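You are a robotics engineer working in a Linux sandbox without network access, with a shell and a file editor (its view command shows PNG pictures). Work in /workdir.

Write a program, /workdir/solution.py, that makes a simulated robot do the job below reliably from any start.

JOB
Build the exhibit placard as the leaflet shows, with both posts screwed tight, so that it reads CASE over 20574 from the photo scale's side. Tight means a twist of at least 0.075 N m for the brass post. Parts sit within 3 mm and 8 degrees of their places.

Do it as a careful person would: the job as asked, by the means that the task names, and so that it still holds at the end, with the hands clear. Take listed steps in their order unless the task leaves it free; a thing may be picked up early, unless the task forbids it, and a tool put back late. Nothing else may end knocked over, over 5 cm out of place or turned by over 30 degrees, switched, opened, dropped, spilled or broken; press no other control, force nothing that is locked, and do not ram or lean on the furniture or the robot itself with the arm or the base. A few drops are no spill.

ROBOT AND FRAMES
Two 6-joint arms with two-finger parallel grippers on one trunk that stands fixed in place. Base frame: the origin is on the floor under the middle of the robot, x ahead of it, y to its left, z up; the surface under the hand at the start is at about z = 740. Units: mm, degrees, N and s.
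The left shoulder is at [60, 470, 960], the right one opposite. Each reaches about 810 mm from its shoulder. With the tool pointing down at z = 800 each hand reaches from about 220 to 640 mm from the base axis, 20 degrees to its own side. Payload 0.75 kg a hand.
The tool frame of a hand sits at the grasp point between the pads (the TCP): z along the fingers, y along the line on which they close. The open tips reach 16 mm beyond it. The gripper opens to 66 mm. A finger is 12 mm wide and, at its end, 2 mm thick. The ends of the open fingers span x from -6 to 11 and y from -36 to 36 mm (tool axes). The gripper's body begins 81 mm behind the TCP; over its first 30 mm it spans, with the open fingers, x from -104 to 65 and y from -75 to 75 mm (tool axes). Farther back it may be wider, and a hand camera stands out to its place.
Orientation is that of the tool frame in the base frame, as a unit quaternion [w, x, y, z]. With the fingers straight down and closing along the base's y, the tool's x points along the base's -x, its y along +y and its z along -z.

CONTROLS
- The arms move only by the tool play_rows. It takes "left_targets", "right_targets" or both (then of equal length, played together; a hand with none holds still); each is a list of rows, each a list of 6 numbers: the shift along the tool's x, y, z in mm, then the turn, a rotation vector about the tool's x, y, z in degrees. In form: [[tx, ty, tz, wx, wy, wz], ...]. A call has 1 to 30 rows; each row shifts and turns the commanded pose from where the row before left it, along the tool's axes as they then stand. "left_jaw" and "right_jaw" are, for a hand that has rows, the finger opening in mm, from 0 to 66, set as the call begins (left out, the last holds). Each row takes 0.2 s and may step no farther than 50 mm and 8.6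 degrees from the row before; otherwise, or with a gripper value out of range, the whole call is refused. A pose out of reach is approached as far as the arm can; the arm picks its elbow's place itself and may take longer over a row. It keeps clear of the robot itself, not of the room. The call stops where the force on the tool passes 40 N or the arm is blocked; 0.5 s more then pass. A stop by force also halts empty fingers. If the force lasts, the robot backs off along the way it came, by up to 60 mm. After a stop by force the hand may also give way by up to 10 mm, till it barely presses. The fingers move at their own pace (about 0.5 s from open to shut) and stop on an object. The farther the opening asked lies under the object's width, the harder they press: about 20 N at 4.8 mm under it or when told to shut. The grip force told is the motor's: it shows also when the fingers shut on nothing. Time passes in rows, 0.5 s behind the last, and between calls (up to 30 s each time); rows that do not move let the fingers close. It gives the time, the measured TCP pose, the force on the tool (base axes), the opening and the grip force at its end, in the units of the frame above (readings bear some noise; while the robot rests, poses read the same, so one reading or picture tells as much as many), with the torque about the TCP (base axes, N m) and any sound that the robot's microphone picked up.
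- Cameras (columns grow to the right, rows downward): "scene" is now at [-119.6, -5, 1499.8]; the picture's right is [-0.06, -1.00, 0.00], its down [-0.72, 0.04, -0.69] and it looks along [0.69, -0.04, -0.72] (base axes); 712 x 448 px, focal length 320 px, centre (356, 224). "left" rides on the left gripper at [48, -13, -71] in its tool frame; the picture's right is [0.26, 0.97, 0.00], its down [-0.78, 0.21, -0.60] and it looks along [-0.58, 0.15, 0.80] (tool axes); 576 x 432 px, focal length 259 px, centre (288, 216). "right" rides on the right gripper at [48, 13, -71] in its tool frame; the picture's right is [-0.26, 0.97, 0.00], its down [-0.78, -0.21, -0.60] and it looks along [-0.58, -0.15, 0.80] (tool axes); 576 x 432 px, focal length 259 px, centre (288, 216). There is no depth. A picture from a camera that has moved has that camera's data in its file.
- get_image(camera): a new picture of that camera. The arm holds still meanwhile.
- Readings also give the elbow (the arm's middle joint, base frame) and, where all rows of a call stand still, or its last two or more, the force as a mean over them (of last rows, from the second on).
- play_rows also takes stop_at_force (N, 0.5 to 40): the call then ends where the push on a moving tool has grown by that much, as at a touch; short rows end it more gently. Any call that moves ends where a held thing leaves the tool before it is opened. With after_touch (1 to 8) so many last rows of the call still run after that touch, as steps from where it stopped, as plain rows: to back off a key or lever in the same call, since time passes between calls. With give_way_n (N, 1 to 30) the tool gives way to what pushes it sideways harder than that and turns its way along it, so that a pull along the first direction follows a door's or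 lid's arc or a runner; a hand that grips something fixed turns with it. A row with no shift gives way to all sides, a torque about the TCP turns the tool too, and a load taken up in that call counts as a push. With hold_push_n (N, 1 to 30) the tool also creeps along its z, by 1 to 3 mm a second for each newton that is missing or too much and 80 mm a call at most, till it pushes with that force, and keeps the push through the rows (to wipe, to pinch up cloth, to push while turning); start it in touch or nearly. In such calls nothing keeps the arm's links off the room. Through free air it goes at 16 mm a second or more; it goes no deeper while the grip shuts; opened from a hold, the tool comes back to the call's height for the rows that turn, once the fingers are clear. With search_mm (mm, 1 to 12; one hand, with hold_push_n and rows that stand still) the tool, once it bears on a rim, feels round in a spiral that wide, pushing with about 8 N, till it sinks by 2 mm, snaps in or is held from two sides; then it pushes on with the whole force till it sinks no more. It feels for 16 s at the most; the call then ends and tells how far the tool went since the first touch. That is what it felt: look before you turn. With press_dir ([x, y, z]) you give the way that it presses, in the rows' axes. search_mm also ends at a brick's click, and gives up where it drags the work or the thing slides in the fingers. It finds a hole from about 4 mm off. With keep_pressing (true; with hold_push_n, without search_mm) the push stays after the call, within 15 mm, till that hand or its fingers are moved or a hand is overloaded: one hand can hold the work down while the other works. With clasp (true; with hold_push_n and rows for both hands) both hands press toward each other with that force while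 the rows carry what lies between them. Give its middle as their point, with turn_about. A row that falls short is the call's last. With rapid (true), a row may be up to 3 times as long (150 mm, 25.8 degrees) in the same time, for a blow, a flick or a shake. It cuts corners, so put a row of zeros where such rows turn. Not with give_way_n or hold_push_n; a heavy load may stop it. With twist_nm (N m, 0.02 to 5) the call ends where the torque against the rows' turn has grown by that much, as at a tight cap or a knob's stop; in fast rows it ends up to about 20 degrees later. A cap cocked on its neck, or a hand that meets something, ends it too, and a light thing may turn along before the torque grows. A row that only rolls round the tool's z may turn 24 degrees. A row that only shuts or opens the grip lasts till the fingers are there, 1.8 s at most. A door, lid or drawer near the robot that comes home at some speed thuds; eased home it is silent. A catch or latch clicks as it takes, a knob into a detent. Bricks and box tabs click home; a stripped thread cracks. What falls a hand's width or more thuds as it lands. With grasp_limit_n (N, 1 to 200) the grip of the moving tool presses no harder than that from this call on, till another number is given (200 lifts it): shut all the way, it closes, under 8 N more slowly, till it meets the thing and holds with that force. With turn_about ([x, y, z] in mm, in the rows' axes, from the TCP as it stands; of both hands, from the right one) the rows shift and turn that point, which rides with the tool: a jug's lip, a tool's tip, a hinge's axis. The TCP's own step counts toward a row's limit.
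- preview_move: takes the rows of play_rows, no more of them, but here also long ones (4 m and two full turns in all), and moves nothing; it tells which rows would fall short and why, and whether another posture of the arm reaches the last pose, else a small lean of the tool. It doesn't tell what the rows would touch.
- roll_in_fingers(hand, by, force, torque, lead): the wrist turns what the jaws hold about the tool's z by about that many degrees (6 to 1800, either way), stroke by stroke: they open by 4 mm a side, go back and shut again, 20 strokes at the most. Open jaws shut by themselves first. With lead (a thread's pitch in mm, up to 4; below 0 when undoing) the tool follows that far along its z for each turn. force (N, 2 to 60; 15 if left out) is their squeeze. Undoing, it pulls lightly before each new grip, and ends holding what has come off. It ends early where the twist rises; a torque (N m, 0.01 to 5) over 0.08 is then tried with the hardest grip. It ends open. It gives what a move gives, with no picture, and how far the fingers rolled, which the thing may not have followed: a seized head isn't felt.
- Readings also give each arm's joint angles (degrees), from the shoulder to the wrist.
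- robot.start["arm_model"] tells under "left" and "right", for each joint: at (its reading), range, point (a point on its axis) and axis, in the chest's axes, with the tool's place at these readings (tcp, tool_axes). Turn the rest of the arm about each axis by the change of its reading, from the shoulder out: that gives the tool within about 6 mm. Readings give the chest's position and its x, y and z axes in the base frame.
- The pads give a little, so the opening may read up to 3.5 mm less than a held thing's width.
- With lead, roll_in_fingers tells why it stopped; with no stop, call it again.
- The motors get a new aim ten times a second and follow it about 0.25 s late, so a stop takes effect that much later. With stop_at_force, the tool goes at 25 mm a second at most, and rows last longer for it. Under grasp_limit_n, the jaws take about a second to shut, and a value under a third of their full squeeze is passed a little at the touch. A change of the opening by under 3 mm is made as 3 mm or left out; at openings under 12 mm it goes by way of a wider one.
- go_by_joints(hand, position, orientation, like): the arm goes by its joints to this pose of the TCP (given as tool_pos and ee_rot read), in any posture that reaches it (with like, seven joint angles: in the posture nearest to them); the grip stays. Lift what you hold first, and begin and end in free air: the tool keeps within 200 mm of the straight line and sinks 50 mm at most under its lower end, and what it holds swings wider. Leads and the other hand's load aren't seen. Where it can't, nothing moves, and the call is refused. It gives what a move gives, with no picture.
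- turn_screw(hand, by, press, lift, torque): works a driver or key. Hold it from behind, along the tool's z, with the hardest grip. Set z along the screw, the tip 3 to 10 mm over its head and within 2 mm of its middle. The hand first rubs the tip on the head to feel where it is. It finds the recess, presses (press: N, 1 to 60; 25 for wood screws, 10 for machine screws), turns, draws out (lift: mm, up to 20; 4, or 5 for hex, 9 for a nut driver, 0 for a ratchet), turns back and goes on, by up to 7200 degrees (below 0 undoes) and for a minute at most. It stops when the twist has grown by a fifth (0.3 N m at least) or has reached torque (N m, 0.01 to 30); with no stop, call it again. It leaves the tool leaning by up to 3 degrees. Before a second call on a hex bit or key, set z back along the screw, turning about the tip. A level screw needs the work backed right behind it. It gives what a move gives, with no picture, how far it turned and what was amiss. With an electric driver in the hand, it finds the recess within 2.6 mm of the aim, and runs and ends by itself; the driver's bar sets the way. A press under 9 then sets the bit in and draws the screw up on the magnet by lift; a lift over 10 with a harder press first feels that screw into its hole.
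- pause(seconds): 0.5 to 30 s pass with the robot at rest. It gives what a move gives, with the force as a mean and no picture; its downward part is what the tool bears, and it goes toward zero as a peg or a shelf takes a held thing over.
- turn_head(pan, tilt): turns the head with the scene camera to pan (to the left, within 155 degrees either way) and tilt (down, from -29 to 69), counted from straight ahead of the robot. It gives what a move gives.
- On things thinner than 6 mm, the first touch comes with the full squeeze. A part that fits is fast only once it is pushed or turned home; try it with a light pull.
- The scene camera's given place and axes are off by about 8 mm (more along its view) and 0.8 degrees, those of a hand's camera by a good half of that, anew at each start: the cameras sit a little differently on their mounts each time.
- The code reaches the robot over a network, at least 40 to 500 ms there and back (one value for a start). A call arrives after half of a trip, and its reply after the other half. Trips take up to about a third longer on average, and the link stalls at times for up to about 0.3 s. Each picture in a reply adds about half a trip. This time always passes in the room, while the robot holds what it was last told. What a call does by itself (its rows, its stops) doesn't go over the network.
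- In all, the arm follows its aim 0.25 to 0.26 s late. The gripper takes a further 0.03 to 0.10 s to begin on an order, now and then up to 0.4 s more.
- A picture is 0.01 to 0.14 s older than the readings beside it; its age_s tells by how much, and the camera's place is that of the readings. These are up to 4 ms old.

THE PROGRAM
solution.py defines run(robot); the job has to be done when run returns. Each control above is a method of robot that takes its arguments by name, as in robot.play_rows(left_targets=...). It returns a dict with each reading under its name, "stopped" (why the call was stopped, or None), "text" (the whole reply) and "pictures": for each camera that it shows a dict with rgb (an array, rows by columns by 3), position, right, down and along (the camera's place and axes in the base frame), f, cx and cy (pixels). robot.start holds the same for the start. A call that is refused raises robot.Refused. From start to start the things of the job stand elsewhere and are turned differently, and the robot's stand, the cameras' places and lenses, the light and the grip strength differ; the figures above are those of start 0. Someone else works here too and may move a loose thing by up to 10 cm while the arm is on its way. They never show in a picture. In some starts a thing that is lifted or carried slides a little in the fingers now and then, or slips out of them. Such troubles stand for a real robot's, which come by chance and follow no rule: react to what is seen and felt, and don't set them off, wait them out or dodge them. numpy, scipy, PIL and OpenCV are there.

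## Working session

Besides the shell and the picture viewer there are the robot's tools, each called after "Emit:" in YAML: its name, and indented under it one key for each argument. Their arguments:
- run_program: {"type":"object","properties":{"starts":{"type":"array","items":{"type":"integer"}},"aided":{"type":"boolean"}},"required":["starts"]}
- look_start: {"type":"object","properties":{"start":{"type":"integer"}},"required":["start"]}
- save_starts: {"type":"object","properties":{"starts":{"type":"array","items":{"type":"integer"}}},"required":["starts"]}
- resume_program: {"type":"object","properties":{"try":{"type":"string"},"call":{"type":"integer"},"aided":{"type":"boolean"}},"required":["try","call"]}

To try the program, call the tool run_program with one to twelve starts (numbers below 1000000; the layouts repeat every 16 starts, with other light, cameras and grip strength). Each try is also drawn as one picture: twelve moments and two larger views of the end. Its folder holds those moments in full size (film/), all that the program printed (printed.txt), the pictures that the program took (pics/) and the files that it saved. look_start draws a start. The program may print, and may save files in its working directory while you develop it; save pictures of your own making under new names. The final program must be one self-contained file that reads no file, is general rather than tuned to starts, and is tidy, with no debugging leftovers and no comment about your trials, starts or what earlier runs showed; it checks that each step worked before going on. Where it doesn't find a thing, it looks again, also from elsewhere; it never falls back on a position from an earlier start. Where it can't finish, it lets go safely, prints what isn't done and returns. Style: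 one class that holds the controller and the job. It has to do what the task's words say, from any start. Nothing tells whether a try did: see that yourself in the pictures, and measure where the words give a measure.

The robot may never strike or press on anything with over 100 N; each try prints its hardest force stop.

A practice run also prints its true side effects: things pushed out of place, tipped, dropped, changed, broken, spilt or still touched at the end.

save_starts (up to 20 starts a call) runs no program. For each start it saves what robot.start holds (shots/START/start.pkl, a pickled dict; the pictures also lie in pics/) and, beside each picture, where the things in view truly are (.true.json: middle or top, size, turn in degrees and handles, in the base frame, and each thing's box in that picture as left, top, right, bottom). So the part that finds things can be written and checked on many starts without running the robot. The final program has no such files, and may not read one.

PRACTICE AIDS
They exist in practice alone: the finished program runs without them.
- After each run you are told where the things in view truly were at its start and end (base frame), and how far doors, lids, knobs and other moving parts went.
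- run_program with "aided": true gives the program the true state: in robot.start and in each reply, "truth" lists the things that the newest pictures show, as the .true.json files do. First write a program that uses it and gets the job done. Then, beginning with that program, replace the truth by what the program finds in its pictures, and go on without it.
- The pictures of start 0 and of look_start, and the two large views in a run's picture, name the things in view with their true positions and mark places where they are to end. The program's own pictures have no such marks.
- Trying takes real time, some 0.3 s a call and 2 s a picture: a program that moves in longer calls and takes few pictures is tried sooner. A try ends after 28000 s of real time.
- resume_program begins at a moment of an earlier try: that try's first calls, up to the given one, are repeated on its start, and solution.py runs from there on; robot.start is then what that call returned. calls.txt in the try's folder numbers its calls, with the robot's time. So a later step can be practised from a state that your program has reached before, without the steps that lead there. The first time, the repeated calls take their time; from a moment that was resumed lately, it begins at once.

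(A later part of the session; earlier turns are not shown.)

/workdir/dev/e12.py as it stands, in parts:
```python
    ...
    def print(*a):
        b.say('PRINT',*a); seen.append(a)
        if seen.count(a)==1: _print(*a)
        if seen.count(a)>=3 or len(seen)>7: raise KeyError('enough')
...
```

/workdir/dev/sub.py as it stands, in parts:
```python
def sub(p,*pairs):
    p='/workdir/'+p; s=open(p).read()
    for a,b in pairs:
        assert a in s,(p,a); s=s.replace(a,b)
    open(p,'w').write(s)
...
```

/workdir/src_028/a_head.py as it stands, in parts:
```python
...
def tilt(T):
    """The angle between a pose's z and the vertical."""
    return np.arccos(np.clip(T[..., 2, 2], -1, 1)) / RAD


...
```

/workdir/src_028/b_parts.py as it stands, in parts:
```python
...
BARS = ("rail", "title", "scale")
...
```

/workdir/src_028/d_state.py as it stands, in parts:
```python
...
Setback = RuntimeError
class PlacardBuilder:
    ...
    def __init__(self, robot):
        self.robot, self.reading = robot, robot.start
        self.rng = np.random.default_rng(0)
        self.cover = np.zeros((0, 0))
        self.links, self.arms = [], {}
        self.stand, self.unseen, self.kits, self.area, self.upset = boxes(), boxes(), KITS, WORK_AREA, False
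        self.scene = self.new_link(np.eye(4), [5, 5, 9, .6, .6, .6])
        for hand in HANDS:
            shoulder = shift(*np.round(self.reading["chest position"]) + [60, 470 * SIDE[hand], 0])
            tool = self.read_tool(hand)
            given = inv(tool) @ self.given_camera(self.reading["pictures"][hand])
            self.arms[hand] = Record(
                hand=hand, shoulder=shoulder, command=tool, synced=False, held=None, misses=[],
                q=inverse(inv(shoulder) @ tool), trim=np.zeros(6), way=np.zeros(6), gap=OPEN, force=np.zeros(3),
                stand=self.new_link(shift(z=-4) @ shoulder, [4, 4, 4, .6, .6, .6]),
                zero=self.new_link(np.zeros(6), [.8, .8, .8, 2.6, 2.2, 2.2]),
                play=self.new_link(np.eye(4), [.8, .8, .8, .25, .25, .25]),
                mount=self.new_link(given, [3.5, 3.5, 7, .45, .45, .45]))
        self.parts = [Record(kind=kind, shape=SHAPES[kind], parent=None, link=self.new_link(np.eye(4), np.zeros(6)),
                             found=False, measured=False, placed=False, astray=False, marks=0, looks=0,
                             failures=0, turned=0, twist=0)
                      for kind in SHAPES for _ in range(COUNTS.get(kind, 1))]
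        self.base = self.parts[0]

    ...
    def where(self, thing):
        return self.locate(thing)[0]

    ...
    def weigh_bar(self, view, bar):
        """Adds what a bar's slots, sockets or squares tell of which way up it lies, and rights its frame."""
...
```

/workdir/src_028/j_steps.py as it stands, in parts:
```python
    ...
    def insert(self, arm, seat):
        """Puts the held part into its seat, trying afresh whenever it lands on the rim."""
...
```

```bash
cd /workdir && cat src/g_plan.py src/h_handle.py
```

```text
    # ------------------------------------------------------------ choosing grips

    def pose_costs(self, arm, tools, gaps, solid):
        """How awkward each tool pose is; infinite where it is out of reach or has no room."""
        lean = tilt(tools @ DOWN)
        costs, fit = np.full(lean.shape, np.inf), lean < 66
        q = self.joints_for(arm, tools[fit])
        reached = joint_room(q) > 0
        fit[fit], q = reached, q[reached]
        free = self.room(arm, q, np.broadcast_to(gaps, fit.shape)[fit], solid, enough=10.)
        stretch = np.maximum(JOINT_RANGE[0, 2] + 24 - q[:, 2], 0) / 24
        costs[fit] = (2 * np.maximum(1 - joint_room(q) / 12, 0) ** 2 + stretch ** 2 + (lean[fit] / 45) ** 2
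                      + np.where(free > 1, 2 * (1 - free / 10) ** 2, np.inf))
        return costs

    def slack(self, part, poses):
        """Grips turned askew by as much as the jaws will square up, wide or narrow, with costs and extra openings."""
        if part.kind in TILES:
            axis, angles, usual, widening = self.where(part)[2, :3], np.array([0, -13, 13, -26, 26]), 16, .6
        else:
            axis, angles, usual, widening = X, np.array([0, -6, 6, -12, 12, -20, 20] if part.kind in BARS else [0]), 7, .3
        pads = pose(place=apply(poses, PAD))
        angles, narrow = (column[:, None] for column in grid(angles, (0, 1)))
        return (pads @ turn(axis, angles) @ inv(pads) @ poses, (angles / usual) ** 2 + 2.5 * narrow,
                abs(angles) * widening - 9 * narrow)

    def holds(self, part, seat, at_start, at_seat):
        """The arms' every grip on a part, with the best way to take it and the best turn of it in its seat."""
        T, goals, found = self.where(part), self.where(seat.parent) @ seat.T @ part.shape.spins, []
        for arm in self.arms.values():
            poses, widths, costs = part.shape.grips
            if arm.held is part:
                poses, widths, costs = np.vstack([poses, [inv(part.link.value)]]), np.r_[widths, arm.width], np.r_[costs, 0]
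            approaches, askew, extra = self.slack(part, poses)
            openings = np.minimum(widths + SPREAD + extra, OPEN)
            take = np.maximum(*[self.pose_costs(arm, T @ approaches @ shift(z=-back), openings, at_start)
                                for back in (0, 55)]) + askew + costs
            for missed in arm.misses:
                take += 5 * np.exp(-((T @ approaches - missed) ** 2 @ [4, 4, 4, 1 / 900]).sum(-1))
            if arm.held is part:
                take[:], take[0, -1] = np.inf, 0
            elif self.other(arm).held is part:
                take += 2 if len(part.shape.passes) else np.inf
            give = np.maximum(*[self.pose_costs(arm, shift(z=up) @ goals[:, None] @ poses, widths + RELEASE, at_seat)
                                for up in (0, seat.hover)])
            give += costs + (1 - goals[:, None, :3, 0] @ T[:3, 0]) / 20
            # A post goes into its hole held by the collar, and a bar from above.
            give[:, (widths < 12) | (tilt(poses @ DOWN) > 66)] = np.inf
            found += [Record(arm=arm, grip=poses[i], width=widths[i], cost=costs[i], station=None, aloft=False,
                             take=take[first, i], approach=approaches[first, i], opening=openings[first, i],
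                             give=give[last, i], spin=part.shape.spins[last])
                      for i, (first, last) in enumerate(zip(take.argmin(0), give.argmin(0)))]
        return found

    def stations(self, part, avoid=boxes(), aloft=False):
        """Poses in which a part could rest on a free piece of the table, or be passed from hand to hand."""
        draw, count, shape = self.rng.uniform, 3000, part.shape
        if aloft:
            places = shift(draw(280, 440, count), draw(-90, 90, count), TABLE + draw(130, 230, count))
            ways = self.rng.choice(shape.passes, count)
        else:
            places = shift(draw(235, 600, count), draw(-420, 520, count), TABLE)
            rests = shape.rests[1:] if part.kind == "post" else np.vstack([shape.rests[[0, 0, 0]], shape.rests])
            ways = self.rng.choice(rests, count)
        poses = places @ turn(Z, draw(-180, 180, count)) @ ways
        frames, halves = moved(poses[:, None], shape.solid)
        free = clearance(frames, halves, joined([self.kits, self.stand, self.part_solids([part]), avoid])) > 22
        nearest = (frames[..., 0, 3] - (abs(frames[..., 0, :3]) * halves).sum(-1)).min(1)
        return poses[free & (nearest > 240)][:250 if aloft else 800]

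    @staticmethod
    def clashes(giver, takers):
        """For each taker's hold, infinity if the giver's hand is in its way."""
        frames, halves = gripper_boxes(takers[0].arm.hand, np.array([hold.width + SPREAD for hold in takers]))
        solid = moved(giver.grip, gripper_boxes(giver.arm.hand, giver.width + RELEASE))
        free = clearance(np.array([hold.grip for hold in takers])[:, None] @ frames, halves, solid, 20.)
        return np.where(free > 10, 2 - free / 10, np.inf)

    def detours(self, part, holds, relay, solid, avoid, passable):
        """For each hold, the cost of the best way on to the seat that begins with a station, and that station."""
        grounded = self.stations(part, avoid)
        stations = np.vstack([grounded, self.stations(part, aloft=True)]) if passable else grounded
        aloft = np.arange(len(stations)) >= len(grounded)
        tolls = relay + 4 * (tilt(stations) > 5) * (~aloft | (part.kind != "post"))
        reach = np.array([self.pose_costs(hold.arm, stations @ hold.grip, hold.width + SPREAD, solid) for hold in holds])
        give, extra = np.array([[hold.give, hold.cost] for hold in holds]).T
        passing = np.flatnonzero(np.isfinite(reach[:, aloft]).any(1))
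        takers = {i: [k for k in passing if holds[k].arm is not holds[i].arm] for i in passing}
        clashes = {i: self.clashes(holds[i], [holds[k] for k in takers[i]]) for i in passing if takers[i]}
        costs = np.full(reach.shape, np.inf)
        for _ in range(3):
            taken = reach + (np.minimum(give, costs.min(1)) + extra)[:, None]
            onward = np.tile(np.where(aloft, np.inf, taken.min(0)), (len(holds), 1))
            for i, clash in clashes.items():
                onward[i, aloft] = (taken[takers[i]][:, aloft] + clash[:, None]).min(0)
            costs = tolls + reach + onward
        return costs.min(1), stations[costs.argmin(1)], aloft[costs.argmin(1)]

    def plan_drag(self, part):
        """A hold off the middle of a bar, with a handier station to which it can be drawn; or None."""
        T, around, options = self.where(part), self.obstacles([], [part]), []
        poses, widths, _ = part.shape.grips
        for arm, share in itertools.product(self.arms.values(), (-.9, -.65, -.4, .4, .65, .9)):
            grips = shift(share * part.shape.solid[1][0, 0] - apply(poses, PAD)[:, 0]) @ poses
            approaches, askew, extra = self.slack(part, grips)
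            openings = np.minimum(widths + SPREAD + extra, OPEN)
            costs = askew + np.maximum(*[self.pose_costs(arm, T @ approaches @ shift(z=-back), openings, around)
                                         for back in (0, 55)])
            k, i = np.unravel_index(costs.argmin(), costs.shape)
            for way in turn(Z, np.arange(0, 360, 30) + heading(T))[:, :2, 0] if np.isfinite(costs[k, i]) else ():
                places = shift(*np.outer(way, np.arange(0, 161, 20))) @ T
                free = clearance(*moved(shift(z=4) @ places[:, None], part.shape.solid), around, 6.)
                fit = (free > free[0] - 1) & self.workable(places[:, :3, 3] - 40 * X)
                fit &= np.isfinite(self.pose_costs(arm, places @ approaches[k, i], openings[k, i], around))
                for station in places[np.logical_and.accumulate(fit)][:0:-3]:
                    after = min(self.pose_costs(taker, station @ poses, widths + SPREAD, around).min(initial=12)
                                for taker in self.arms.values())
                    options.append(Record(arm=arm, grip=grips[i], approach=approaches[k, i], width=widths[i],
                                          opening=openings[k, i], station=station,
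                                          cost=costs[k, i] + 2 * after - norm(station[:2, 3] - T[:2, 3]) / 200))
        return min(options, key=lambda hold: hold.cost, default=None)

    def plan(self, part, seat, relay=RELAY, later=None, avoid=boxes()):
        """The hold for a part's next move: to its seat, or else to a station on the way there.

        `relay` is the cost of a station. With `later`, the obstacles as they will be at the part's turn,
        the move is always to a station, which keeps off the boxes `avoid`.
        """
        now = self.obstacles([], [part])
        holds = self.holds(part, seat, self.obstacles([arm for arm in self.arms.values() if arm.held is part], [part]),
                           later or now)
        take, give = np.array([[hold.take, hold.give] for hold in holds]).T
        totals = take + (np.inf if later else give)
        best, least = holds[totals.argmin()], totals.min()
        if least > relay + take.min() + give.min() + 1:
            costs, stations, aloft = self.detours(part, holds, relay, joined([now, later or boxes()]), avoid,
                                                  len(part.shape.passes) and not later)
            first = (take + costs).argmin()
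            if take[first] + costs[first] < least:
                best, least = holds[first], take[first] + costs[first]
                best.station, best.aloft = stations[first], aloft[first]
        if not np.isfinite(least):
            raise Setback("no grip on the %s can be reached" % part.kind)
        return best

    # ------------------------------------------------------------ handling

    def sight(self, arm, part):
        """Measures a part that the hand is about to take."""
        view, was = self.picture(arm), self.middle(part)
        gone = self.relocate(view, part) is False or norm(self.middle(part) - was) > 25
        if gone or not part.parent and part.failures < 4 and self.has_slid(view, part):
            part.found = part.parent is not None
            raise Setback("the %s is not where it was" % part.kind)

    def in_hand(self, arm, sigmas):
        """The covariance of a held part for errors given in the tool's axes, about the pads."""
        carry = adjoint(inv(arm.held.link.value) @ shift(*PAD))
        return carry @ np.diag(np.square(sigmas)) @ carry.T

    @staticmethod
    def off_collar(arm):
        """Whether the fingers have slid from a post's collar to its thinner shaft."""
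        return arm.held.kind == "post" and 6 < arm.gap < 12.5 < arm.width

    def check_hold(self, arm, seat=None, swing=8):
        """Measures how a part sits in the fingers, and with the same pictures where its seat is."""
        part = arm.held
        if arm.gap < 6:
            raise Setback("the %s has slipped out" % part.kind)
        if self.off_collar(arm):
            arm.width = 11
            self.attach(part, arm, part.link.value @ shift(z=-22), [2, 2, 10, 4, 4, 1])
        self.loosen(part.link, self.in_hand(arm, [.25, .05, .25, .05, .3, .05]))
        seen = []
        for eye in [*seat.watchers, arm] if seat else [arm]:
            view = self.picture(eye)
            if seat:
                seen.append(self.relocate(view, self.base, .45))
            if seat and seat.parent is not self.base:
                self.track(view, seat.parent, .35)
            self.track(view, part, .5, self.in_hand(arm, [6, .3, 7, .4, swing, .4]))
        if False in seen and True not in seen and part.failures < 3:
            raise Setback("the base is not where it was")

    def watch(self, arm, seat):
        """Has the free hand's camera look on from the side, as the holder's own sees depth poorly."""
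        part, foot = arm.held, self.where(arm.held)[:3, 3]
        eye = apply(self.where(arm), arm.mount.value[:3, 3]) - foot
        distance, width = ((230, 300), 15) if part.kind in BARS else ((160, 230), 30)
        view = self.look(foot + 25 * Z, [part, self.base], distance, (22, 45),
                         np.arctan2(eye[1], eye[0]) / RAD + np.array([-90, 90]), width)
        seat.watchers = [view and view.arm]
        self.check_hold(arm, seat)
        if view and part.kind == "title":
            shifts = np.arange(-20, 21, 2)
            slid = shifts[(self.lengthwise(view, part, shifts) - abs(shifts) / 5).argmax()]
            part.link.value = part.link.value @ shift(slid)
            self.loosen(part.link, [3, 0, 0, 0, 0, 0])

    def grasp(self, part, hold):
        """Shuts a hand on a part, and gives the pose in which that lay. A grip that fails is shunned from then on."""
        arm = hold.arm
        if self.other(arm).held is not part:
            self.park(self.other(arm))
        arm.misses.append(self.where(part) @ hold.approach)
        self.travel(arm, self.where(part) @ hold.approach @ shift(z=-65), hold.opening)
        self.sight(arm, part)
        self.line(arm, self.where(part) @ hold.approach @ shift(z=-24))
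        self.sight(arm, part)
        self.line(arm, self.where(part) @ hold.approach, step=8)
        if self.settle(arm, self.where(part) @ hold.approach, within=1.2, tries=2) > 12:
            raise Setback("the fingers don't get round the %s" % part.kind)
        error = untwist(shift(*-PAD) @ inv(self.where(arm)) @ self.where(part) @ hold.approach @ shift(*PAD))
        askew = norm(untwist(inv(hold.grip) @ hold.approach)[3:])
        self.set_jaw(arm, 0, 5)
        if abs(arm.gap - hold.width + 1) > 4:
            raise Setback("the grip on the %s failed" % part.kind)
        arm.misses.pop()
        arm.held, arm.width, lay = part, hold.width, self.where(part)
        self.attach(part, arm, shift(*PAD) @ twist(error * [1, 0, 1, 0, 1, 0]) @ shift(*-PAD) @ inv(hold.grip), [0] * 6)
        sigmas = np.array([1, .4, .8, .6, 4 if part.kind == "post" else 1, .4])
        self.loosen(part.link, self.in_hand(arm, sigmas + askew * np.array([.1, 0, .05, .3, .1, .05])))
        return lay

    def pick(self, part, hold):
        """Takes a part from where it lies, or from the other hand."""
        arm, lay = hold.arm, self.grasp(part, hold)
        if self.other(arm).held is part:
            self.let_go(self.other(arm))
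        else:
            self.lift(arm, lay)
        part.shape = BARE_POST if part.kind == "post" else part.shape
        self.check_hold(arm)

    def lift(self, arm, lay):
        """Lifts what was gripped at `lay`. A stored post that slides is still in its hole, and is left there."""
        part, taken = arm.held, self.where(arm)
        self.line(arm, self.within_reach(arm, shift(z=45 if part.kind == "post" else 60) @ taken, 600), step=6)
        if part.shape is SHAPES["post"] and self.off_collar(arm):
            self.line(arm, shift(z=28) @ taken, step=4, free=False)
            self.let_go(arm)
            self.stand_at(part, lay, [3, 3, .2, 3, 3, 1])
            raise Setback("the post has slid in the fingers")

    def drag(self, part, hold):
        """Draws a bar along the table to the hold's station."""
        lay = self.grasp(part, hold)
        self.line(hold.arm, shift(*(hold.station - lay)[:2, 3], 3) @ self.where(hold.arm), step=6, free=False)
        self.let_go(hold.arm)
        self.loosen(part.link, self.levelled(part, [3, 3, 2, 3, 1, 2]))

    def let_go(self, arm, parent=None):
        """Opens the jaws a little and draws them back. What they held is left with `parent`."""
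        part, arm.held = arm.held, None
        if part.parent is arm:
            self.attach(part, parent, inv(self.where(parent)) @ self.where(part), [1, 1, 1, 1.5, 1.5, 1.5])
        self.relax(arm)
        self.set_jaw(arm, arm.width + RELEASE, 4)
        self.line(arm, self.within_reach(arm, self.where(arm) @ shift(z=-50), 600), step=8)

    def over(self, arm, seat, height, aim=(0, 0)):
        """The tool pose that has the held part at a height over its seat."""
        return self.where(seat.parent) @ shift(*aim, height) @ seat.T @ inv(arm.held.link.value)

    def offset(self, part, seat):
        """How far a part is from its seat, in the axes of what carries that."""
        error = inv(self.where(seat.parent)) @ self.where(part)
        return untwist(pose(error[:3, :3] @ seat.T[:3, :3].T, error[:3, 3] - seat.T[:3, 3]))

    def height(self, part, seat):
        """How far the higher end of a part is above its seat."""
        offset = self.offset(part, seat)
        return offset[2] + abs(offset[4]) * RAD * part.shape.solid[1][0, 0] * .9

    def lower(self, arm, seat, aim, level, step=4.):
        """Lowers the held part step by step till it is borne, or down to a height over its seat."""
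        wanted = height = self.offset(arm.held, seat)[2]
        while height - wanted < (4 if arm.force[2] > 5 else 8) and wanted > level:
            wanted -= step
            if not self.line(arm, self.over(arm, seat, wanted, aim), step=3, free=False):
                break
            height = self.offset(arm.held, seat)[2]

    def peck(self, arm, seat, aim):
        """Brings the held part down on its seat from just above. Gives the height at which it is borne."""
        self.line(arm, self.over(arm, seat, seat.depth + 10, aim))
        self.check_hold(arm, seat)
        if self.settle(arm, self.over(arm, seat, seat.depth + 3.5, aim), arm.held.link.value[:3, 3], within=.6) > 9:
            raise Setback("the %s is caught on something" % arm.held.kind)
        for level in [*np.arange(seat.depth - 10, 8, -24), -12]:
            self.lower(arm, seat, aim, level)
            self.check_hold(arm, seat)
            if self.height(arm.held, seat) > level + 5:
                break
        if arm.held.kind == "title" and self.offset(arm.held, seat)[2] < seat.depth - 5:
            self.coax(arm, seat)
        return self.height(arm.held, seat)

    def coax(self, arm, seat):
        """Swings a title that is on one post only, till it drops onto both. Lifted, it could cant and stick."""
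        for swing in (0, 1.5, -1.5, 3, -3, 4.5, -4.5):
            if self.height(arm.held, seat) > 3.5:
                self.line(arm, self.over(arm, seat, self.offset(arm.held, seat)[2] - 2, (0, swing)), step=1, free=False)
                self.lower(arm, seat, (0, swing), -12)
                self.check_hold(arm, seat)

    def set_down(self, arm, T):
        """Leaves the held part on the table."""
        seat = self.seat(None, T, 0)
        self.park(self.other(arm))
        self.travel(arm, self.over(arm, seat, 20))
        self.check_hold(arm)
        self.line(arm, self.over(arm, seat, 6))
        self.line(arm, self.over(arm, seat, -3), step=3, free=False)
        part = arm.held
        self.let_go(arm)
        self.stand_at(part, shift(*(self.where(part) - T)[:2, 3]) @ T, [2, 2, .2, .1, .1, 3])

    def stow(self, arm):
        """Sets down what a hand holds, if anything, wherever that is easiest."""
        if arm.held:
            stations = self.stations(arm.held)
            costs = self.pose_costs(arm, stations @ inv(arm.held.link.value), OPEN, self.obstacles([], [arm.held]))
            self.set_down(arm, stations[(costs + tilt(stations) / 20).argmin()])

    def fetch(self, part, seat):
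        """Gets a part into a hand that can bring it to its seat, and turns the seat to suit."""
        for moves in range(7):
            hold = self.plan(part, seat, RELAY * (1 + moves))
            if hold.arm is not part.parent:
                self.pick(part, hold)
            if hold.station is None:
                seat.T = seat.T @ hold.spin
                return hold.arm
            if hold.aloft:
                self.park(self.other(hold.arm))
                self.travel(hold.arm, hold.station @ inv(part.link.value))
                self.check_hold(hold.arm)
            else:
                self.set_down(hold.arm, hold.station)
        raise Setback("the %s can't be brought within reach" % part.kind)
```

```bash
cd /workdir && cat src/j_steps.py
```

```text
    # ------------------------------------------------------------ the steps

    @staticmethod
    def seat(parent, T, depth, hover=0):
        """A place on a part. What goes there is brought to the height `hover`, and enters by `depth`."""
        return Record(parent=parent, T=T, depth=depth, hover=max(hover, depth + HOVER), watchers=[])

    def bring(self, arm, seat):
        """Carries the held part to its seat. A bar hides that from the hand, so it halts short for a look."""
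        self.park(self.other(arm))
        arm.synced = False
        if arm.held.kind in BARS:
            self.travel(arm, self.over(arm, seat, seat.hover + 8, (0, -60)))
            self.check_hold(arm, seat)
        self.travel(arm, self.over(arm, seat, seat.hover))
        self.check_hold(arm, seat)
        if arm.held.kind in TILES:
            self.settle(arm, self.over(arm, seat, seat.hover), arm.held.link.value[:3, 3], within=2.5, tries=2)
            self.line(arm, self.over(arm, seat, seat.depth + HOVER), step=6)

    def insert(self, arm, seat):
        """Puts the held part into its seat, trying afresh whenever it lands on the rim."""
        part, aim = arm.held, np.zeros(2)
        home = {"post": 1, "scale": 2, "rail": 3.5, "title": 3.5}.get(part.kind, SLOT / 2)
        self.bring(arm, seat)
        for attempt in range(11):
            if attempt % 4 == (0 if part.kind in ("post", "title") else 2):
                self.line(arm, self.over(arm, seat, seat.depth + 10))
                self.watch(arm, seat)
            scatter = self.rng.normal(size=2) * min(attempt // 3, 3) * .4
            if self.peck(arm, seat, aim + scatter) < home + attempt / 10:
                return
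            aim = np.clip(aim - .5 * (self.offset(part, seat)[:2] - scatter), -2, 2)
        self.line(arm, self.over(arm, seat, seat.hover), step=6)
        raise Setback("the %s doesn't go into its place" % part.kind)

    def draw_forward(self, arm, seat):
        """Slides the scale's front edge up to the frame, so that its back edge has room to drop in."""
        for pull in (2.5, 4, 5.5):
            if self.offset(arm.held, seat)[1] > -.5:
                self.line(arm, self.over(arm, seat, -3, (0, -pull)), step=2, free=False)
                self.check_hold(arm, seat)

    def tuck(self, scale, seat):
        """Wipes a scale that rests on the frame's back bar forward with the fingertips, till it drops in."""
        entry, around = self.entry(scale, seat), self.obstacles([], [scale])
        hold = min(self.holds(scale, entry, around, around), key=lambda hold: hold.give)
        arm, tool = hold.arm, pose((entry.T @ hold.spin @ hold.grip)[:3, :3]) @ shift(-4, 0, -17.5)

        def tips_at(y, z):
            return self.where(self.base) @ seat.T @ shift(0, y, z) @ tool

        self.park(self.other(arm))
        self.travel(arm, tips_at(-20, 70), OPEN)
        self.relocate(self.picture(arm), self.base)
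        self.line(arm, tips_at(2, 26), jaw=0)
        self.settle(arm, tips_at(2, 24), within=1.2)
        for y, z in ((2, 13), (-7, 11), (-20, 70)):
            self.line(arm, tips_at(y, z), step=3, free=False)
        self.attach(scale, self.base, seat.T, [1.5, 1.5, 1.5, 6, 1, .6])

    def sits(self, part, seat):
        """Whether a part, as last measured, is home in its seat."""
        T = self.where(seat.parent) @ seat.T
        gaps = [abs(untwist(inv(T @ spin) @ self.where(part))) for spin in part.shape.spins]
        gap = min(gaps, key=lambda gap: gap[5])
        height = self.offset(part, seat)[2] + gap[4] * RAD * part.shape.solid[1][0, 0] * .9
        return norm(gap[:2]) < 5 and height < (3 if part.kind in ("post", "scale") else 4.5) and gap[3:].max() < 8

    def confirm(self, part, seat, arm=None):
        """Checks that a part is in its seat: with the hand that just let it go, and if need be with more looks."""
        part.placed = bool(arm and self.track(self.picture(arm), part, .5)) and self.sits(part, seat)
        for side in (-130, -50):
            if part.placed:
                return
            view = self.look(self.middle(part), [part, self.base], part.shape.nearness, (30, 65),
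                             [heading(self.where(self.base)) + side], 35)
            if view:
                self.relocate(view, self.base)
                self.loosen(part.link, [3, 3, 3, 5, 2, 2])
                part.found = self.track(view, part, .5) is not False
            part.placed = part.found and self.sits(part, seat)
        if not part.placed:
            part.turned, part.astray = 0, part.kind in TILES
            self.stand_at(part, self.where(part), [2, 2, 2, 3, 3, 3])
            raise Setback("the %s isn't in its place" % part.kind)

    def put(self, part, seat):
        """Fetches a part and leaves it in its seat."""
        entry, part.placed = self.entry(part, seat), False
        arm = self.fetch(part, entry)
        if part.kind in TILES:
            place = part.place
            self.read_row(part.kind)
            if part.place != place or part.flip:
                self.stow(arm)
                raise Setback("the tile was misread")
        self.insert(arm, entry)
        if part.kind == "scale":
            self.draw_forward(arm, entry)
        self.let_go(arm, seat.parent)
        if part.kind == "scale":
            self.attach(part, seat.parent, seat.T, [1.5, 1.5, 1.5, 6, 1, .6])
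        self.confirm(part, seat, arm)

    def plan_stroke(self, post, seat):
        """The arm, and its tool poses from the seat, for the longest stroke round a post with the least lean.

        An arm that is nearly straight sways, so the elbow stays bent if it can.
        """
        angles, around = np.arange(0, 720, 8), self.obstacles([], [post])
        for bend, lean in itertools.product((37, 0), (0, 4, 7, 10, 13, 16)):
            options = []
            for arm, sign in itertools.product(self.arms.values(), (1, -1)):
                tools = shift(z=82) @ turn(Z, -angles) @ turn(Y, sign * lean) @ DOWN
                q = self.joints_for(arm, self.where(seat.parent) @ seat.T @ tools)
                good = (joint_room(q) > 0) & (q[:, 2] > bend) & (self.room(arm, q, 30, around, 10.) > 4)
                good[1:] &= abs(np.diff(q[:, 5])) < 90
                options += [(arm, tools[run[1:]]) for run in np.split(np.arange(len(angles)), np.flatnonzero(~good))]
            arm, tools = max(options, key=lambda option: len(option[1]))
            if len(tools) > 9:
                return arm, tools
        raise Setback("the post's top is out of reach")

    def wind(self, arm, seat, tools, width, **options):
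        """One stroke round a post of that width, or with open jaws. Gives the angle and the twist, or None at a stop."""
        self.sync(arm)
        for lower in (0, 2, 4, 4):
            self.loosen(seat.parent.link, [.4, .4, 0, 0, 0, .15])
            self.relocate(self.picture(arm), seat.parent, .55)
            poses, zero = self.where(seat.parent) @ seat.T @ shift(z=-lower) @ tools, arm.zero.value
            self.line(arm, poses[0], step=8)
            if self.settle(arm, poses[0], np.zeros(3), within=.9, tries=3) > 2.5:
                self.settle(arm, poses[0], np.zeros(3), within=2, tries=3)
            self.relax(arm)
            self.set_jaw(arm, 0 if width else 30, 4)
            if not width or abs(arm.gap - width) < 2.5:
                break
            self.set_jaw(arm, 30, 3)
        else:
            raise Setback("the fingers missed the post")
        # The stroke aims a little down, so that it never draws the post out of its thread.
        path = inverse(forward(arm.q + zero) @ inv(poses[0]) @ shift(z=-2) @ poses[1:]) - zero
        done = self.follow(arm, path, rest=0, free=False, **options)
        torque = self.reading[arm.hand + "_ft_torque"][2] if done else None
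        reached = norm(untwist(inv(poses) @ self.where(arm))[:, 3:]).argmin()
        self.set_jaw(arm, 30, 3)
        self.follow(arm, self.joints_for(arm, poses[reached::-1]), free=False)
        return reached * norm(untwist(inv(poses[0]) @ poses[1])[3:]), torque

    def screw(self, post, seat):
        """Runs an entered post down by its shaft, then tightens it by its collar, where the grip gives more twist."""
        arm, shaft = self.plan_stroke(post, seat)
        collar = turn(Z, np.arange(20, -21, -4)) @ shift(z=-39.5) @ shaft[len(shaft) // 2] @ shift(-3.5, 0, -12)
        self.park(self.other(arm))
        self.travel(arm, self.within_reach(arm, self.where(seat.parent) @ seat.T @ shift(z=72) @ shaft[0]), 40)
        self.relocate(self.picture(arm), seat.parent, .55)
        self.line(arm, self.where(seat.parent) @ seat.T @ shaft[0])
        for more in (0, 360, 720):
            torque = 0
            while post.turned < more + (1350 if torque is None else 2100):
                turned, torque = self.wind(arm, seat, shaft, 11, twist_nm=.05)
                post.turned += max(turned, 50)
            # A stroke with open jaws tells how much of the twist that is read is the wrist's own friction.
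            friction, twists = self.wind(arm, seat, collar, 0)[1] or 0, []
            while len(twists) < 3 or len(twists) < 6 and sorted(twists)[-2] < TIGHT:
                twists.append((self.wind(arm, seat, collar, 15.3)[1] or 0) - friction)
            post.twist = max(post.twist, sorted(twists)[-2], .001)
            if post.twist >= TIGHT:
                break
        self.line(arm, self.within_reach(arm, shift(z=100) @ self.where(arm)))
        self.attach(post, seat.parent, seat.T @ shift(z=-THREAD), [.2, .2, 1, .3, .3, .1])

    def entry(self, part, seat):
        """Where a part is let go. The hand must lean away from the title, so the scale goes in by its front edge."""
        tilted = shift(0, -10, 0) @ turn(X, SCALE_ROLL) @ shift(0, 12, 0) if part.kind == "scale" else np.eye(4)
        return self.seat(seat.parent, seat.T @ tilted, seat.depth, OVER_TILES * (part.kind in TILES))

    def foreseen(self, task, before=(), but=None):
        """A task's obstacles as they will be once some others are done, and were another part not there."""
        built = [moved(self.where(other.seat.parent) @ other.seat.T, other.part.shape.solid) for other in before]
        return joined([self.obstacles([], [task.part, but] + [other.part for other in before])] + built)

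    def bring_forward(self, task, tasks):
        """Moves a loose part to a handier place if it is out of reach, or will be when the placard has grown."""
        part, before = task.part, [other for other in tasks if other.step <= task.step and other is not task]
        later, seat = self.foreseen(task, before), self.entry(part, task.seat)
        cost = min(hold.take for hold in self.holds(part, seat, later, later))
        try:
            hold = self.plan(part, seat, later=later) if before and cost > 4.5 else None
        except Setback:
            hold = None
        stuck = part.kind in BARS and min(cost, hold.take if hold else cost) > HOPELESS
        by_end = self.plan_drag(part) if stuck else None
        if by_end:
            self.drag(part, by_end)
        elif hold and hold.take < cost - 1:
            self.pick(part, hold)
            self.set_down(hold.arm, hold.station)

    def ease(self, task, before=(), but=None):
        """The least cost of taking a task's part and of giving it to its seat."""
        around = self.foreseen(task, before, but)
        holds = self.holds(task.part, self.entry(task.part, task.seat), around, around)
        return np.min([(hold.take, hold.give) for hold in holds], axis=0, initial=30).sum()

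    def choose(self, due):
        """The task to do first, in the order in which the parts are least in one another's way."""
        cost = functools.cache(lambda i, before: self.ease(due[i], [due[k] for k in before]))

        def total(order):
            return 4 * due[order[0]].part.failures + sum(cost(i, frozenset(order[:n])) for n, i in enumerate(order))

        return due[min(itertools.permutations(range(len(due))), key=total)[0]]

    def make_room(self, task, tasks):
        """Moves aside the loose parts that lie on a task's seat or keep the hands from it."""
        seat = self.where(task.seat.parent) @ task.seat.T
        frames, halves = moved(shift(z=np.array([0., 30]))[:, None] @ seat, task.part.shape.solid)
        spots, cost = np.array([self.middle(task.part), seat[:3, 3]]), self.ease(task)
        for other in tasks:
            if other is task or other.part.parent or other.part.shape is SHAPES["post"]:
                continue
            blocks = clearance(frames, halves, moved(self.where(other.part), other.part.shape.solid)).min() < 1
            near = cost > AWKWARD and norm(spots - self.middle(other.part)).min() < 260
            if blocks or near and self.ease(task, but=other.part) < cost - 3:
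                hold = self.plan(other.part, self.entry(other.part, other.seat), later=ROOM,
                                 avoid=(pose(place=spots), np.full((2, 3), 150.)))
                self.pick(other.part, hold)
                self.set_down(hold.arm, hold.station)
                cost = self.ease(task)

    # ------------------------------------------------------------ the job

    def on_base(self, part):
        return apply(inv(self.where(self.base)), self.where(part)[:3, 3])

    def tasks(self):
        """The leaflet's steps, with each part's seat."""
        rail_foot, title_foot = PLATE + SHOULDER - 2 * THREAD, PLATE + POST - 2 * THREAD - SOCKET
        rail, title, scale = (self.every(kind)[0] for kind in BARS)

        def rightness(post):
            x, y, z = self.on_base(post)
            return x if norm([abs(x) - HOLE, y - ROW, z - PLATE]) < 15 else x / 1000

        posts = sorted(self.every("post"), key=rightness)
        steps = [[(post, side * HOLE, ROW, PLATE - THREAD, THREAD) for post, side in zip(posts, (-1, 1))],
                 [(tile, PITCH * (tile.place - 2), ROW, PLATE - SLOT, SLOT) for tile in self.read_row("number")],
                 [(rail, 0, ROW, rail_foot, POST - SHOULDER)],
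                 [(tile, PITCH * (tile.place - 1.5), ROW, rail_foot + 18 - SLOT, SLOT) for tile in self.read_row("letter")],
                 [(title, 0, ROW, title_foot, SOCKET)], [(scale, 0, FRAME, PLATE, 4)]]
        tasks = [Record(step=step, part=part, seat=self.seat(self.base, shift(x, y, z), depth))
                 for step, rows in enumerate(steps) for part, x, y, z, depth in rows]
        for task in tasks:
            if task.part.kind == "letter" and rail.placed:
                facing = turn(Z, 180 * (rail.link.value[0, 0] < 0))
                task.seat.parent, task.seat.T = rail, facing @ shift(0, -ROW, -rail_foot) @ task.seat.T
        return tasks

    def open_tasks(self):
        return [task for task in self.tasks() if not task.part.placed or task.part.kind == "post" and not task.part.twist]

    def do(self, part, seat):
        """Does what is still to be done for one part."""
        part.failures += 1
        if not hasattr(part.parent, "hand") and self.sits(part, seat):
            self.attach(part, seat.parent, inv(self.where(seat.parent)) @ self.where(part), np.ones(6))
            self.confirm(part, seat)
        elif part.kind == "scale" and not part.parent and norm(self.on_base(part) - seat.T[:3, 3]) < 8:
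            self.tuck(part, seat)
            self.confirm(part, seat)
        else:
            self.put(part, seat)
        if part.kind == "post":
            self.screw(part, seat)

    def work(self):
        """Does the open tasks, step by step."""
        cleared = None
        while self.open_tasks():
            tasks = self.open_tasks()
            due = [task for task in tasks if task.step == tasks[0].step]
            # After a setback a part gets one more try from the hand; then it is set down and taken afresh.
            begun = [task for task in due if hasattr(task.part.parent, "hand") and task.part.failures % 2]
            if begun:
                self.do(begun[0].part, begun[0].seat)
                continue
            for arm in self.arms.values():
                self.stow(arm)
            covered = {"rail": "number", "title": "letter"}.get(due[0].part.kind)
            if covered and not due[0].part.failures:
                self.check_row(covered)
            if due[0].step != cleared:
                cleared = due[0].step
                for task in tasks:
                    if task.part.kind != "post" and not task.part.parent:
                        self.bring_forward(task, tasks)
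            task = self.choose(due)
            self.make_room(task, tasks)
            self.do(task.part, task.seat)

    def review(self, kinds):
        """Looks at the placard from the front. Gives the tasks, for those kinds of part, that don't seem done."""
        parts = [part for part in self.parts if part.kind in kinds]
        verdicts = {id(part): set() for part in parts}
        for x in (-80, 80):
            near = [part for part in parts if self.on_base(part)[0] * x > -800]
            middle = apply(self.where(self.base), [x, 0, np.mean([self.on_base(part)[2] for part in near]) + 25])
            view = self.look(middle, near, (170, 230), (25, 45), [heading(self.where(self.base)) - 90], 25)
            for part in near if view and self.relocate(view, self.base) else ():
                self.loosen(part.link, [1, 1, 1, 2, 1, .3])
                verdicts[id(part)].add(self.track(view, part, .5))
        return [task for task in self.tasks() if task.part.kind in kinds and (
            verdicts[id(task.part)] - {None} == {False} or not self.sits(task.part, task.seat)
            or task.part.kind in TILES and task.part.flip)]

    def check_row(self, kind):
        """Reads a row of tiles before it is covered. A tile that is wrong there is to be done again."""
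        wrong = [task for task in self.review([kind]) if task.part.failures < 4]
        for task in wrong:
            task.part.placed = False
            self.stand_at(task.part, self.where(task.part), [1, 1, 1, 2, 2, 2])
        if wrong:
            raise Setback("the row of %ss doesn't read right" % kind)

    def recover(self):
        """After a setback, notes what has slipped out and draws the hands back."""
        self.upset, self.unseen = True, boxes()
        for arm in self.arms.values():
            part = arm.held
            if part and arm.gap < 6:
                self.attach(part, None, self.where(part), np.zeros(6))
                arm.held, part.found = None, False
            if arm.held:
                self.line(arm, self.within_reach(arm, shift(z=100) @ self.where(arm)))
                self.check_hold(arm, swing=35)
            elif self.room(arm, arm.q[None], arm.gap)[0] < 20:
                self.set_jaw(arm, min(max(arm.gap + RELEASE, 30), OPEN))
                self.line(arm, self.within_reach(arm, self.where(arm) @ shift(z=-55)))

    def finish(self):
        """Sets down whatever is still held, and draws both hands clear."""
        for arm in self.arms.values():
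            try:
                self.stow(arm)
                self.park(arm)
            except (Setback, self.robot.Refused) as trouble:
                print("The %s hand isn't clear: %s." % (arm.hand, trouble))

    def build(self):
        amiss = []
        for attempt in range(16):
            try:
                if attempt:
                    self.recover()
                if not self.base.measured:
                    self.calibrate()
                self.survey()
                self.work()
                amiss = ["a %s isn't seen in its place" % task.part.kind for task in self.review(TILES + BARS)]
                break
            except (Setback, self.robot.Refused) as trouble:
                print("Setback: %s." % trouble)
        amiss += ["the %s isn't fitted" % task.part.kind for task in self.open_tasks()]
        amiss += ["a post may not be tight" for post in self.every("post") if post.placed and post.twist < TIGHT]
        self.finish()
        print("Not done: %s." % "; ".join(amiss) if amiss else "The placard is built.")


def run(robot):
    PlacardBuilder(robot).build()
```

```bash
cd /workdir && cat dev/sub.py && python3 - <<'E'
import sys; sys.path.insert(0,'dev')
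from sub import sub
sub('src/h_handle.py',("""        if view and part.kind == "title":
            shifts""","""        if view and part.astray and part.kind in BARS:
            self.weigh_bar(view, part)
            if tilt(self.where(part)) > 90:
                raise Setback("the %s is upside down" % part.kind)
        if view and part.kind == "title":
            shifts"""))
sub('src/d_state.py',("""        self.robot, self.reading = robot, robot.start
""","""        self.robot, self.reading = robot, robot.start
        self.troubles = Setback, ValueError, robot.Refused
"""))
s=open('src/j_steps.py').read()
print(s.count("except (Setback, self.robot.Refused) as trouble:"))
open('src/j_steps.py','w').write(s.replace("except (Setback, self.robot.Refused) as trouble:","except self.troubles as trouble:"))
E
python3 dev/build.py dev/e12.py && cat dev/offplan.py | head -60; awk 'length>120' src/*.py | wc -l; awk 'length>120 {print FILENAME": "FNR": "length}' src/*.py
```

```text
def sub(p,*pairs):
    p='/workdir/'+p; s=open(p).read()
    for a,b in pairs:
        assert a in s,(p,a); s=s.replace(a,b)
    open(p,'w').write(s)
def cut(p,a,b,new):
    p='/workdir/'+p; s=open(p).read(); i=s.index(a); j=s.index(b,i) if b else len(s); open(p,'w').write(s[:i]+new+s[j:])
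2
# runs work() without the robot: python3 dev/offplan.py [n ...]; n>=16 reshuffles layout n%16
import sys,pickle,time,os; os.environ['OMP_NUM_THREADS']=os.environ['OPENBLAS_NUM_THREADS']='1'; sys.path.insert(0,'/workdir/dev')
from sol import *
from lay import things
from multiprocessing import Pool
class Fake:
    Refused=Exception
    def __init__(s,st): s.start=st
class Off(Dev):
    def __deepcopy__(s,memo):
        import copy; c=Off.__new__(Off); memo[id(s)]=c
        for sh in [*SHAPES.values(),BARE_POST,s.robot,s.reading]: memo[id(sh)]=sh
        c.__dict__.update(copy.deepcopy(s.__dict__,memo)); return c
    out=None
    def plan(s,part,seat,*a,**k):
        h=PlacardBuilder.plan(s,part,seat,*a,**k); lean=np.degrees(np.arctan2(h.grip[2,0],-h.grip[2,2]))
        s.txt+=('!' if 'avoid' in k else '?' if k else '')+'%s:%s%d%+.0f/%.0f'%(part.kind[0],h.arm.hand[0].upper(),h.width,lean,norm(untwist(inv(h.grip)@h.approach)[3:]))
        s.txt+='(%.1f,%.1f) '%(h.take,h.give) if h.station is None else '(%.1f)'%h.take+('^' if h.aloft else '>')+('%.0f'%tilt(h.station) if tilt(h.station)>5 else '')
        s.worst=max(s.worst,h.take+(h.give if h.station is None else 0)+9*bool(k)); return h
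    def pick(s,part,h):
        for a in s.arms.values(): a.held=None
        s.attach(part,h.arm,inv(h.grip),[1]*6); h.arm.gap=h.arm.width=h.width; h.arm.held=part
    def drag(s,part,h): s.txt+='DRAG%.0f(%.1f) '%(norm((h.station-s.where(part))[:3,3]),h.cost); s.worst=9; s.attach(part,None,h.station,[1]*6)
    def travel(s,arm,T,*a,**k): arm.q=s.joints_for(arm,T)
    def check_hold(s,*a): pass
    def check_row(s,*a): pass
    def set_down(s,arm,T): s.attach(arm.held,None,T,[1]*6); arm.held=None
    def do(s,part,seat):
        arm=s.fetch(part,s.entry(part,seat)); arm.held=None; s.attach(part,seat.parent,seat.T@shift(z=-4*(part.kind=='post')),[1]*6); part.placed=True; part.twist=1
        if part.kind=='post': s.plan_stroke(part,seat)
        s.out.append(s.txt if s.worst>5.5 or s.verbose else part.kind[0]+'>' if '>' in s.txt or '^' in s.txt else ''); s.txt=''; s.worst=0
def setup(n):
    b=Off(Fake(pickle.load(open(f'/workdir/shots/{n%16}/start.pkl','rb')))); b.from_truth(things(n%16)); rng=np.random.default_rng(n); b.out=[]; b.txt=''; b.worst=0; b.verbose=False
    y0=b.where(b.base)[1,3]; b.kits=moved(shift(y=y0),KITS); b.area=WORK_AREA+[0,y0]
    if n>=16:
        dx,dy=rng.uniform(-20,20),rng.uniform(-100,85)-y0; b.kits=moved(shift(y=dy),b.kits)
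        for p in b.parts: p.link.value=shift(dx,dy)@p.link.value
        pool=[(t['centre'][0],t['centre'][1]-[u for u in things(m) if u['name']=='placard base'][0]['centre'][1]) for m in range(16) for t in things(m) if t['name'].endswith('r tile')]
        tiles=[p for p in b.parts if p.kind in TILES]
        for t in tiles: t.found=False
        for t in tiles:
            while True:
                x,y=pool[rng.integers(len(pool))]+rng.normal(size=2)*15; T=shift(x,y+y0+dy,TABLE)@turn(Z,rng.uniform(0,360))
                if clearance((T@t.shape.solid[0])[None],t.shape.solid[1],b.part_solids())[0]>14: break
            t.found=True; t.link.value=T
    for k in TILES:
        for t,i in zip(b.every(k),rng.permutation(len(TEXT[k]))): t.marks=np.zeros((len(TEXT[k]),4)); t.marks[i,0]=1
    L=b.every('leaflet')[0]; L.found=True; b.attach(L,None,shift(max(700,b.where(b.every('title')[0])[0,3]+60),b.where(b.base)[1,3],TABLE)@turn(Z,-90),[1]*6)
    b.note_parts(); return b
def one(n):
    b=setup(n); t0=time.process_time()
    try: b.work()
    except Setback as e: b.out.append(b.txt+' FAIL '+str(e))
    return '%d %s cpu %.0f'%(n,' '.join(filter(None,b.out)),time.process_time()-t0)
if __name__=='__main__':
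    for r in Pool(os.cpu_count()).imap(one,list(map(int,sys.argv[1:])) or range(16)): print(r,flush=True)
13
src/c_pictures.py: 17: 121
src/d_state.py: 236: 125
src/d_state.py: 289: 123
src/d_state.py: 310: 125
src/d_state.py: 385: 122
src/f_u_survey.py: 27: 124
src/f_u_survey.py: 42: 121
src/g_plan.py: 21: 122
src/g_plan.py: 33: 124
src/g_plan.py: 85: 121
src/j_steps.py: 127: 121
src/j_steps.py: 252: 124
src/j_steps.py: 263: 122
```

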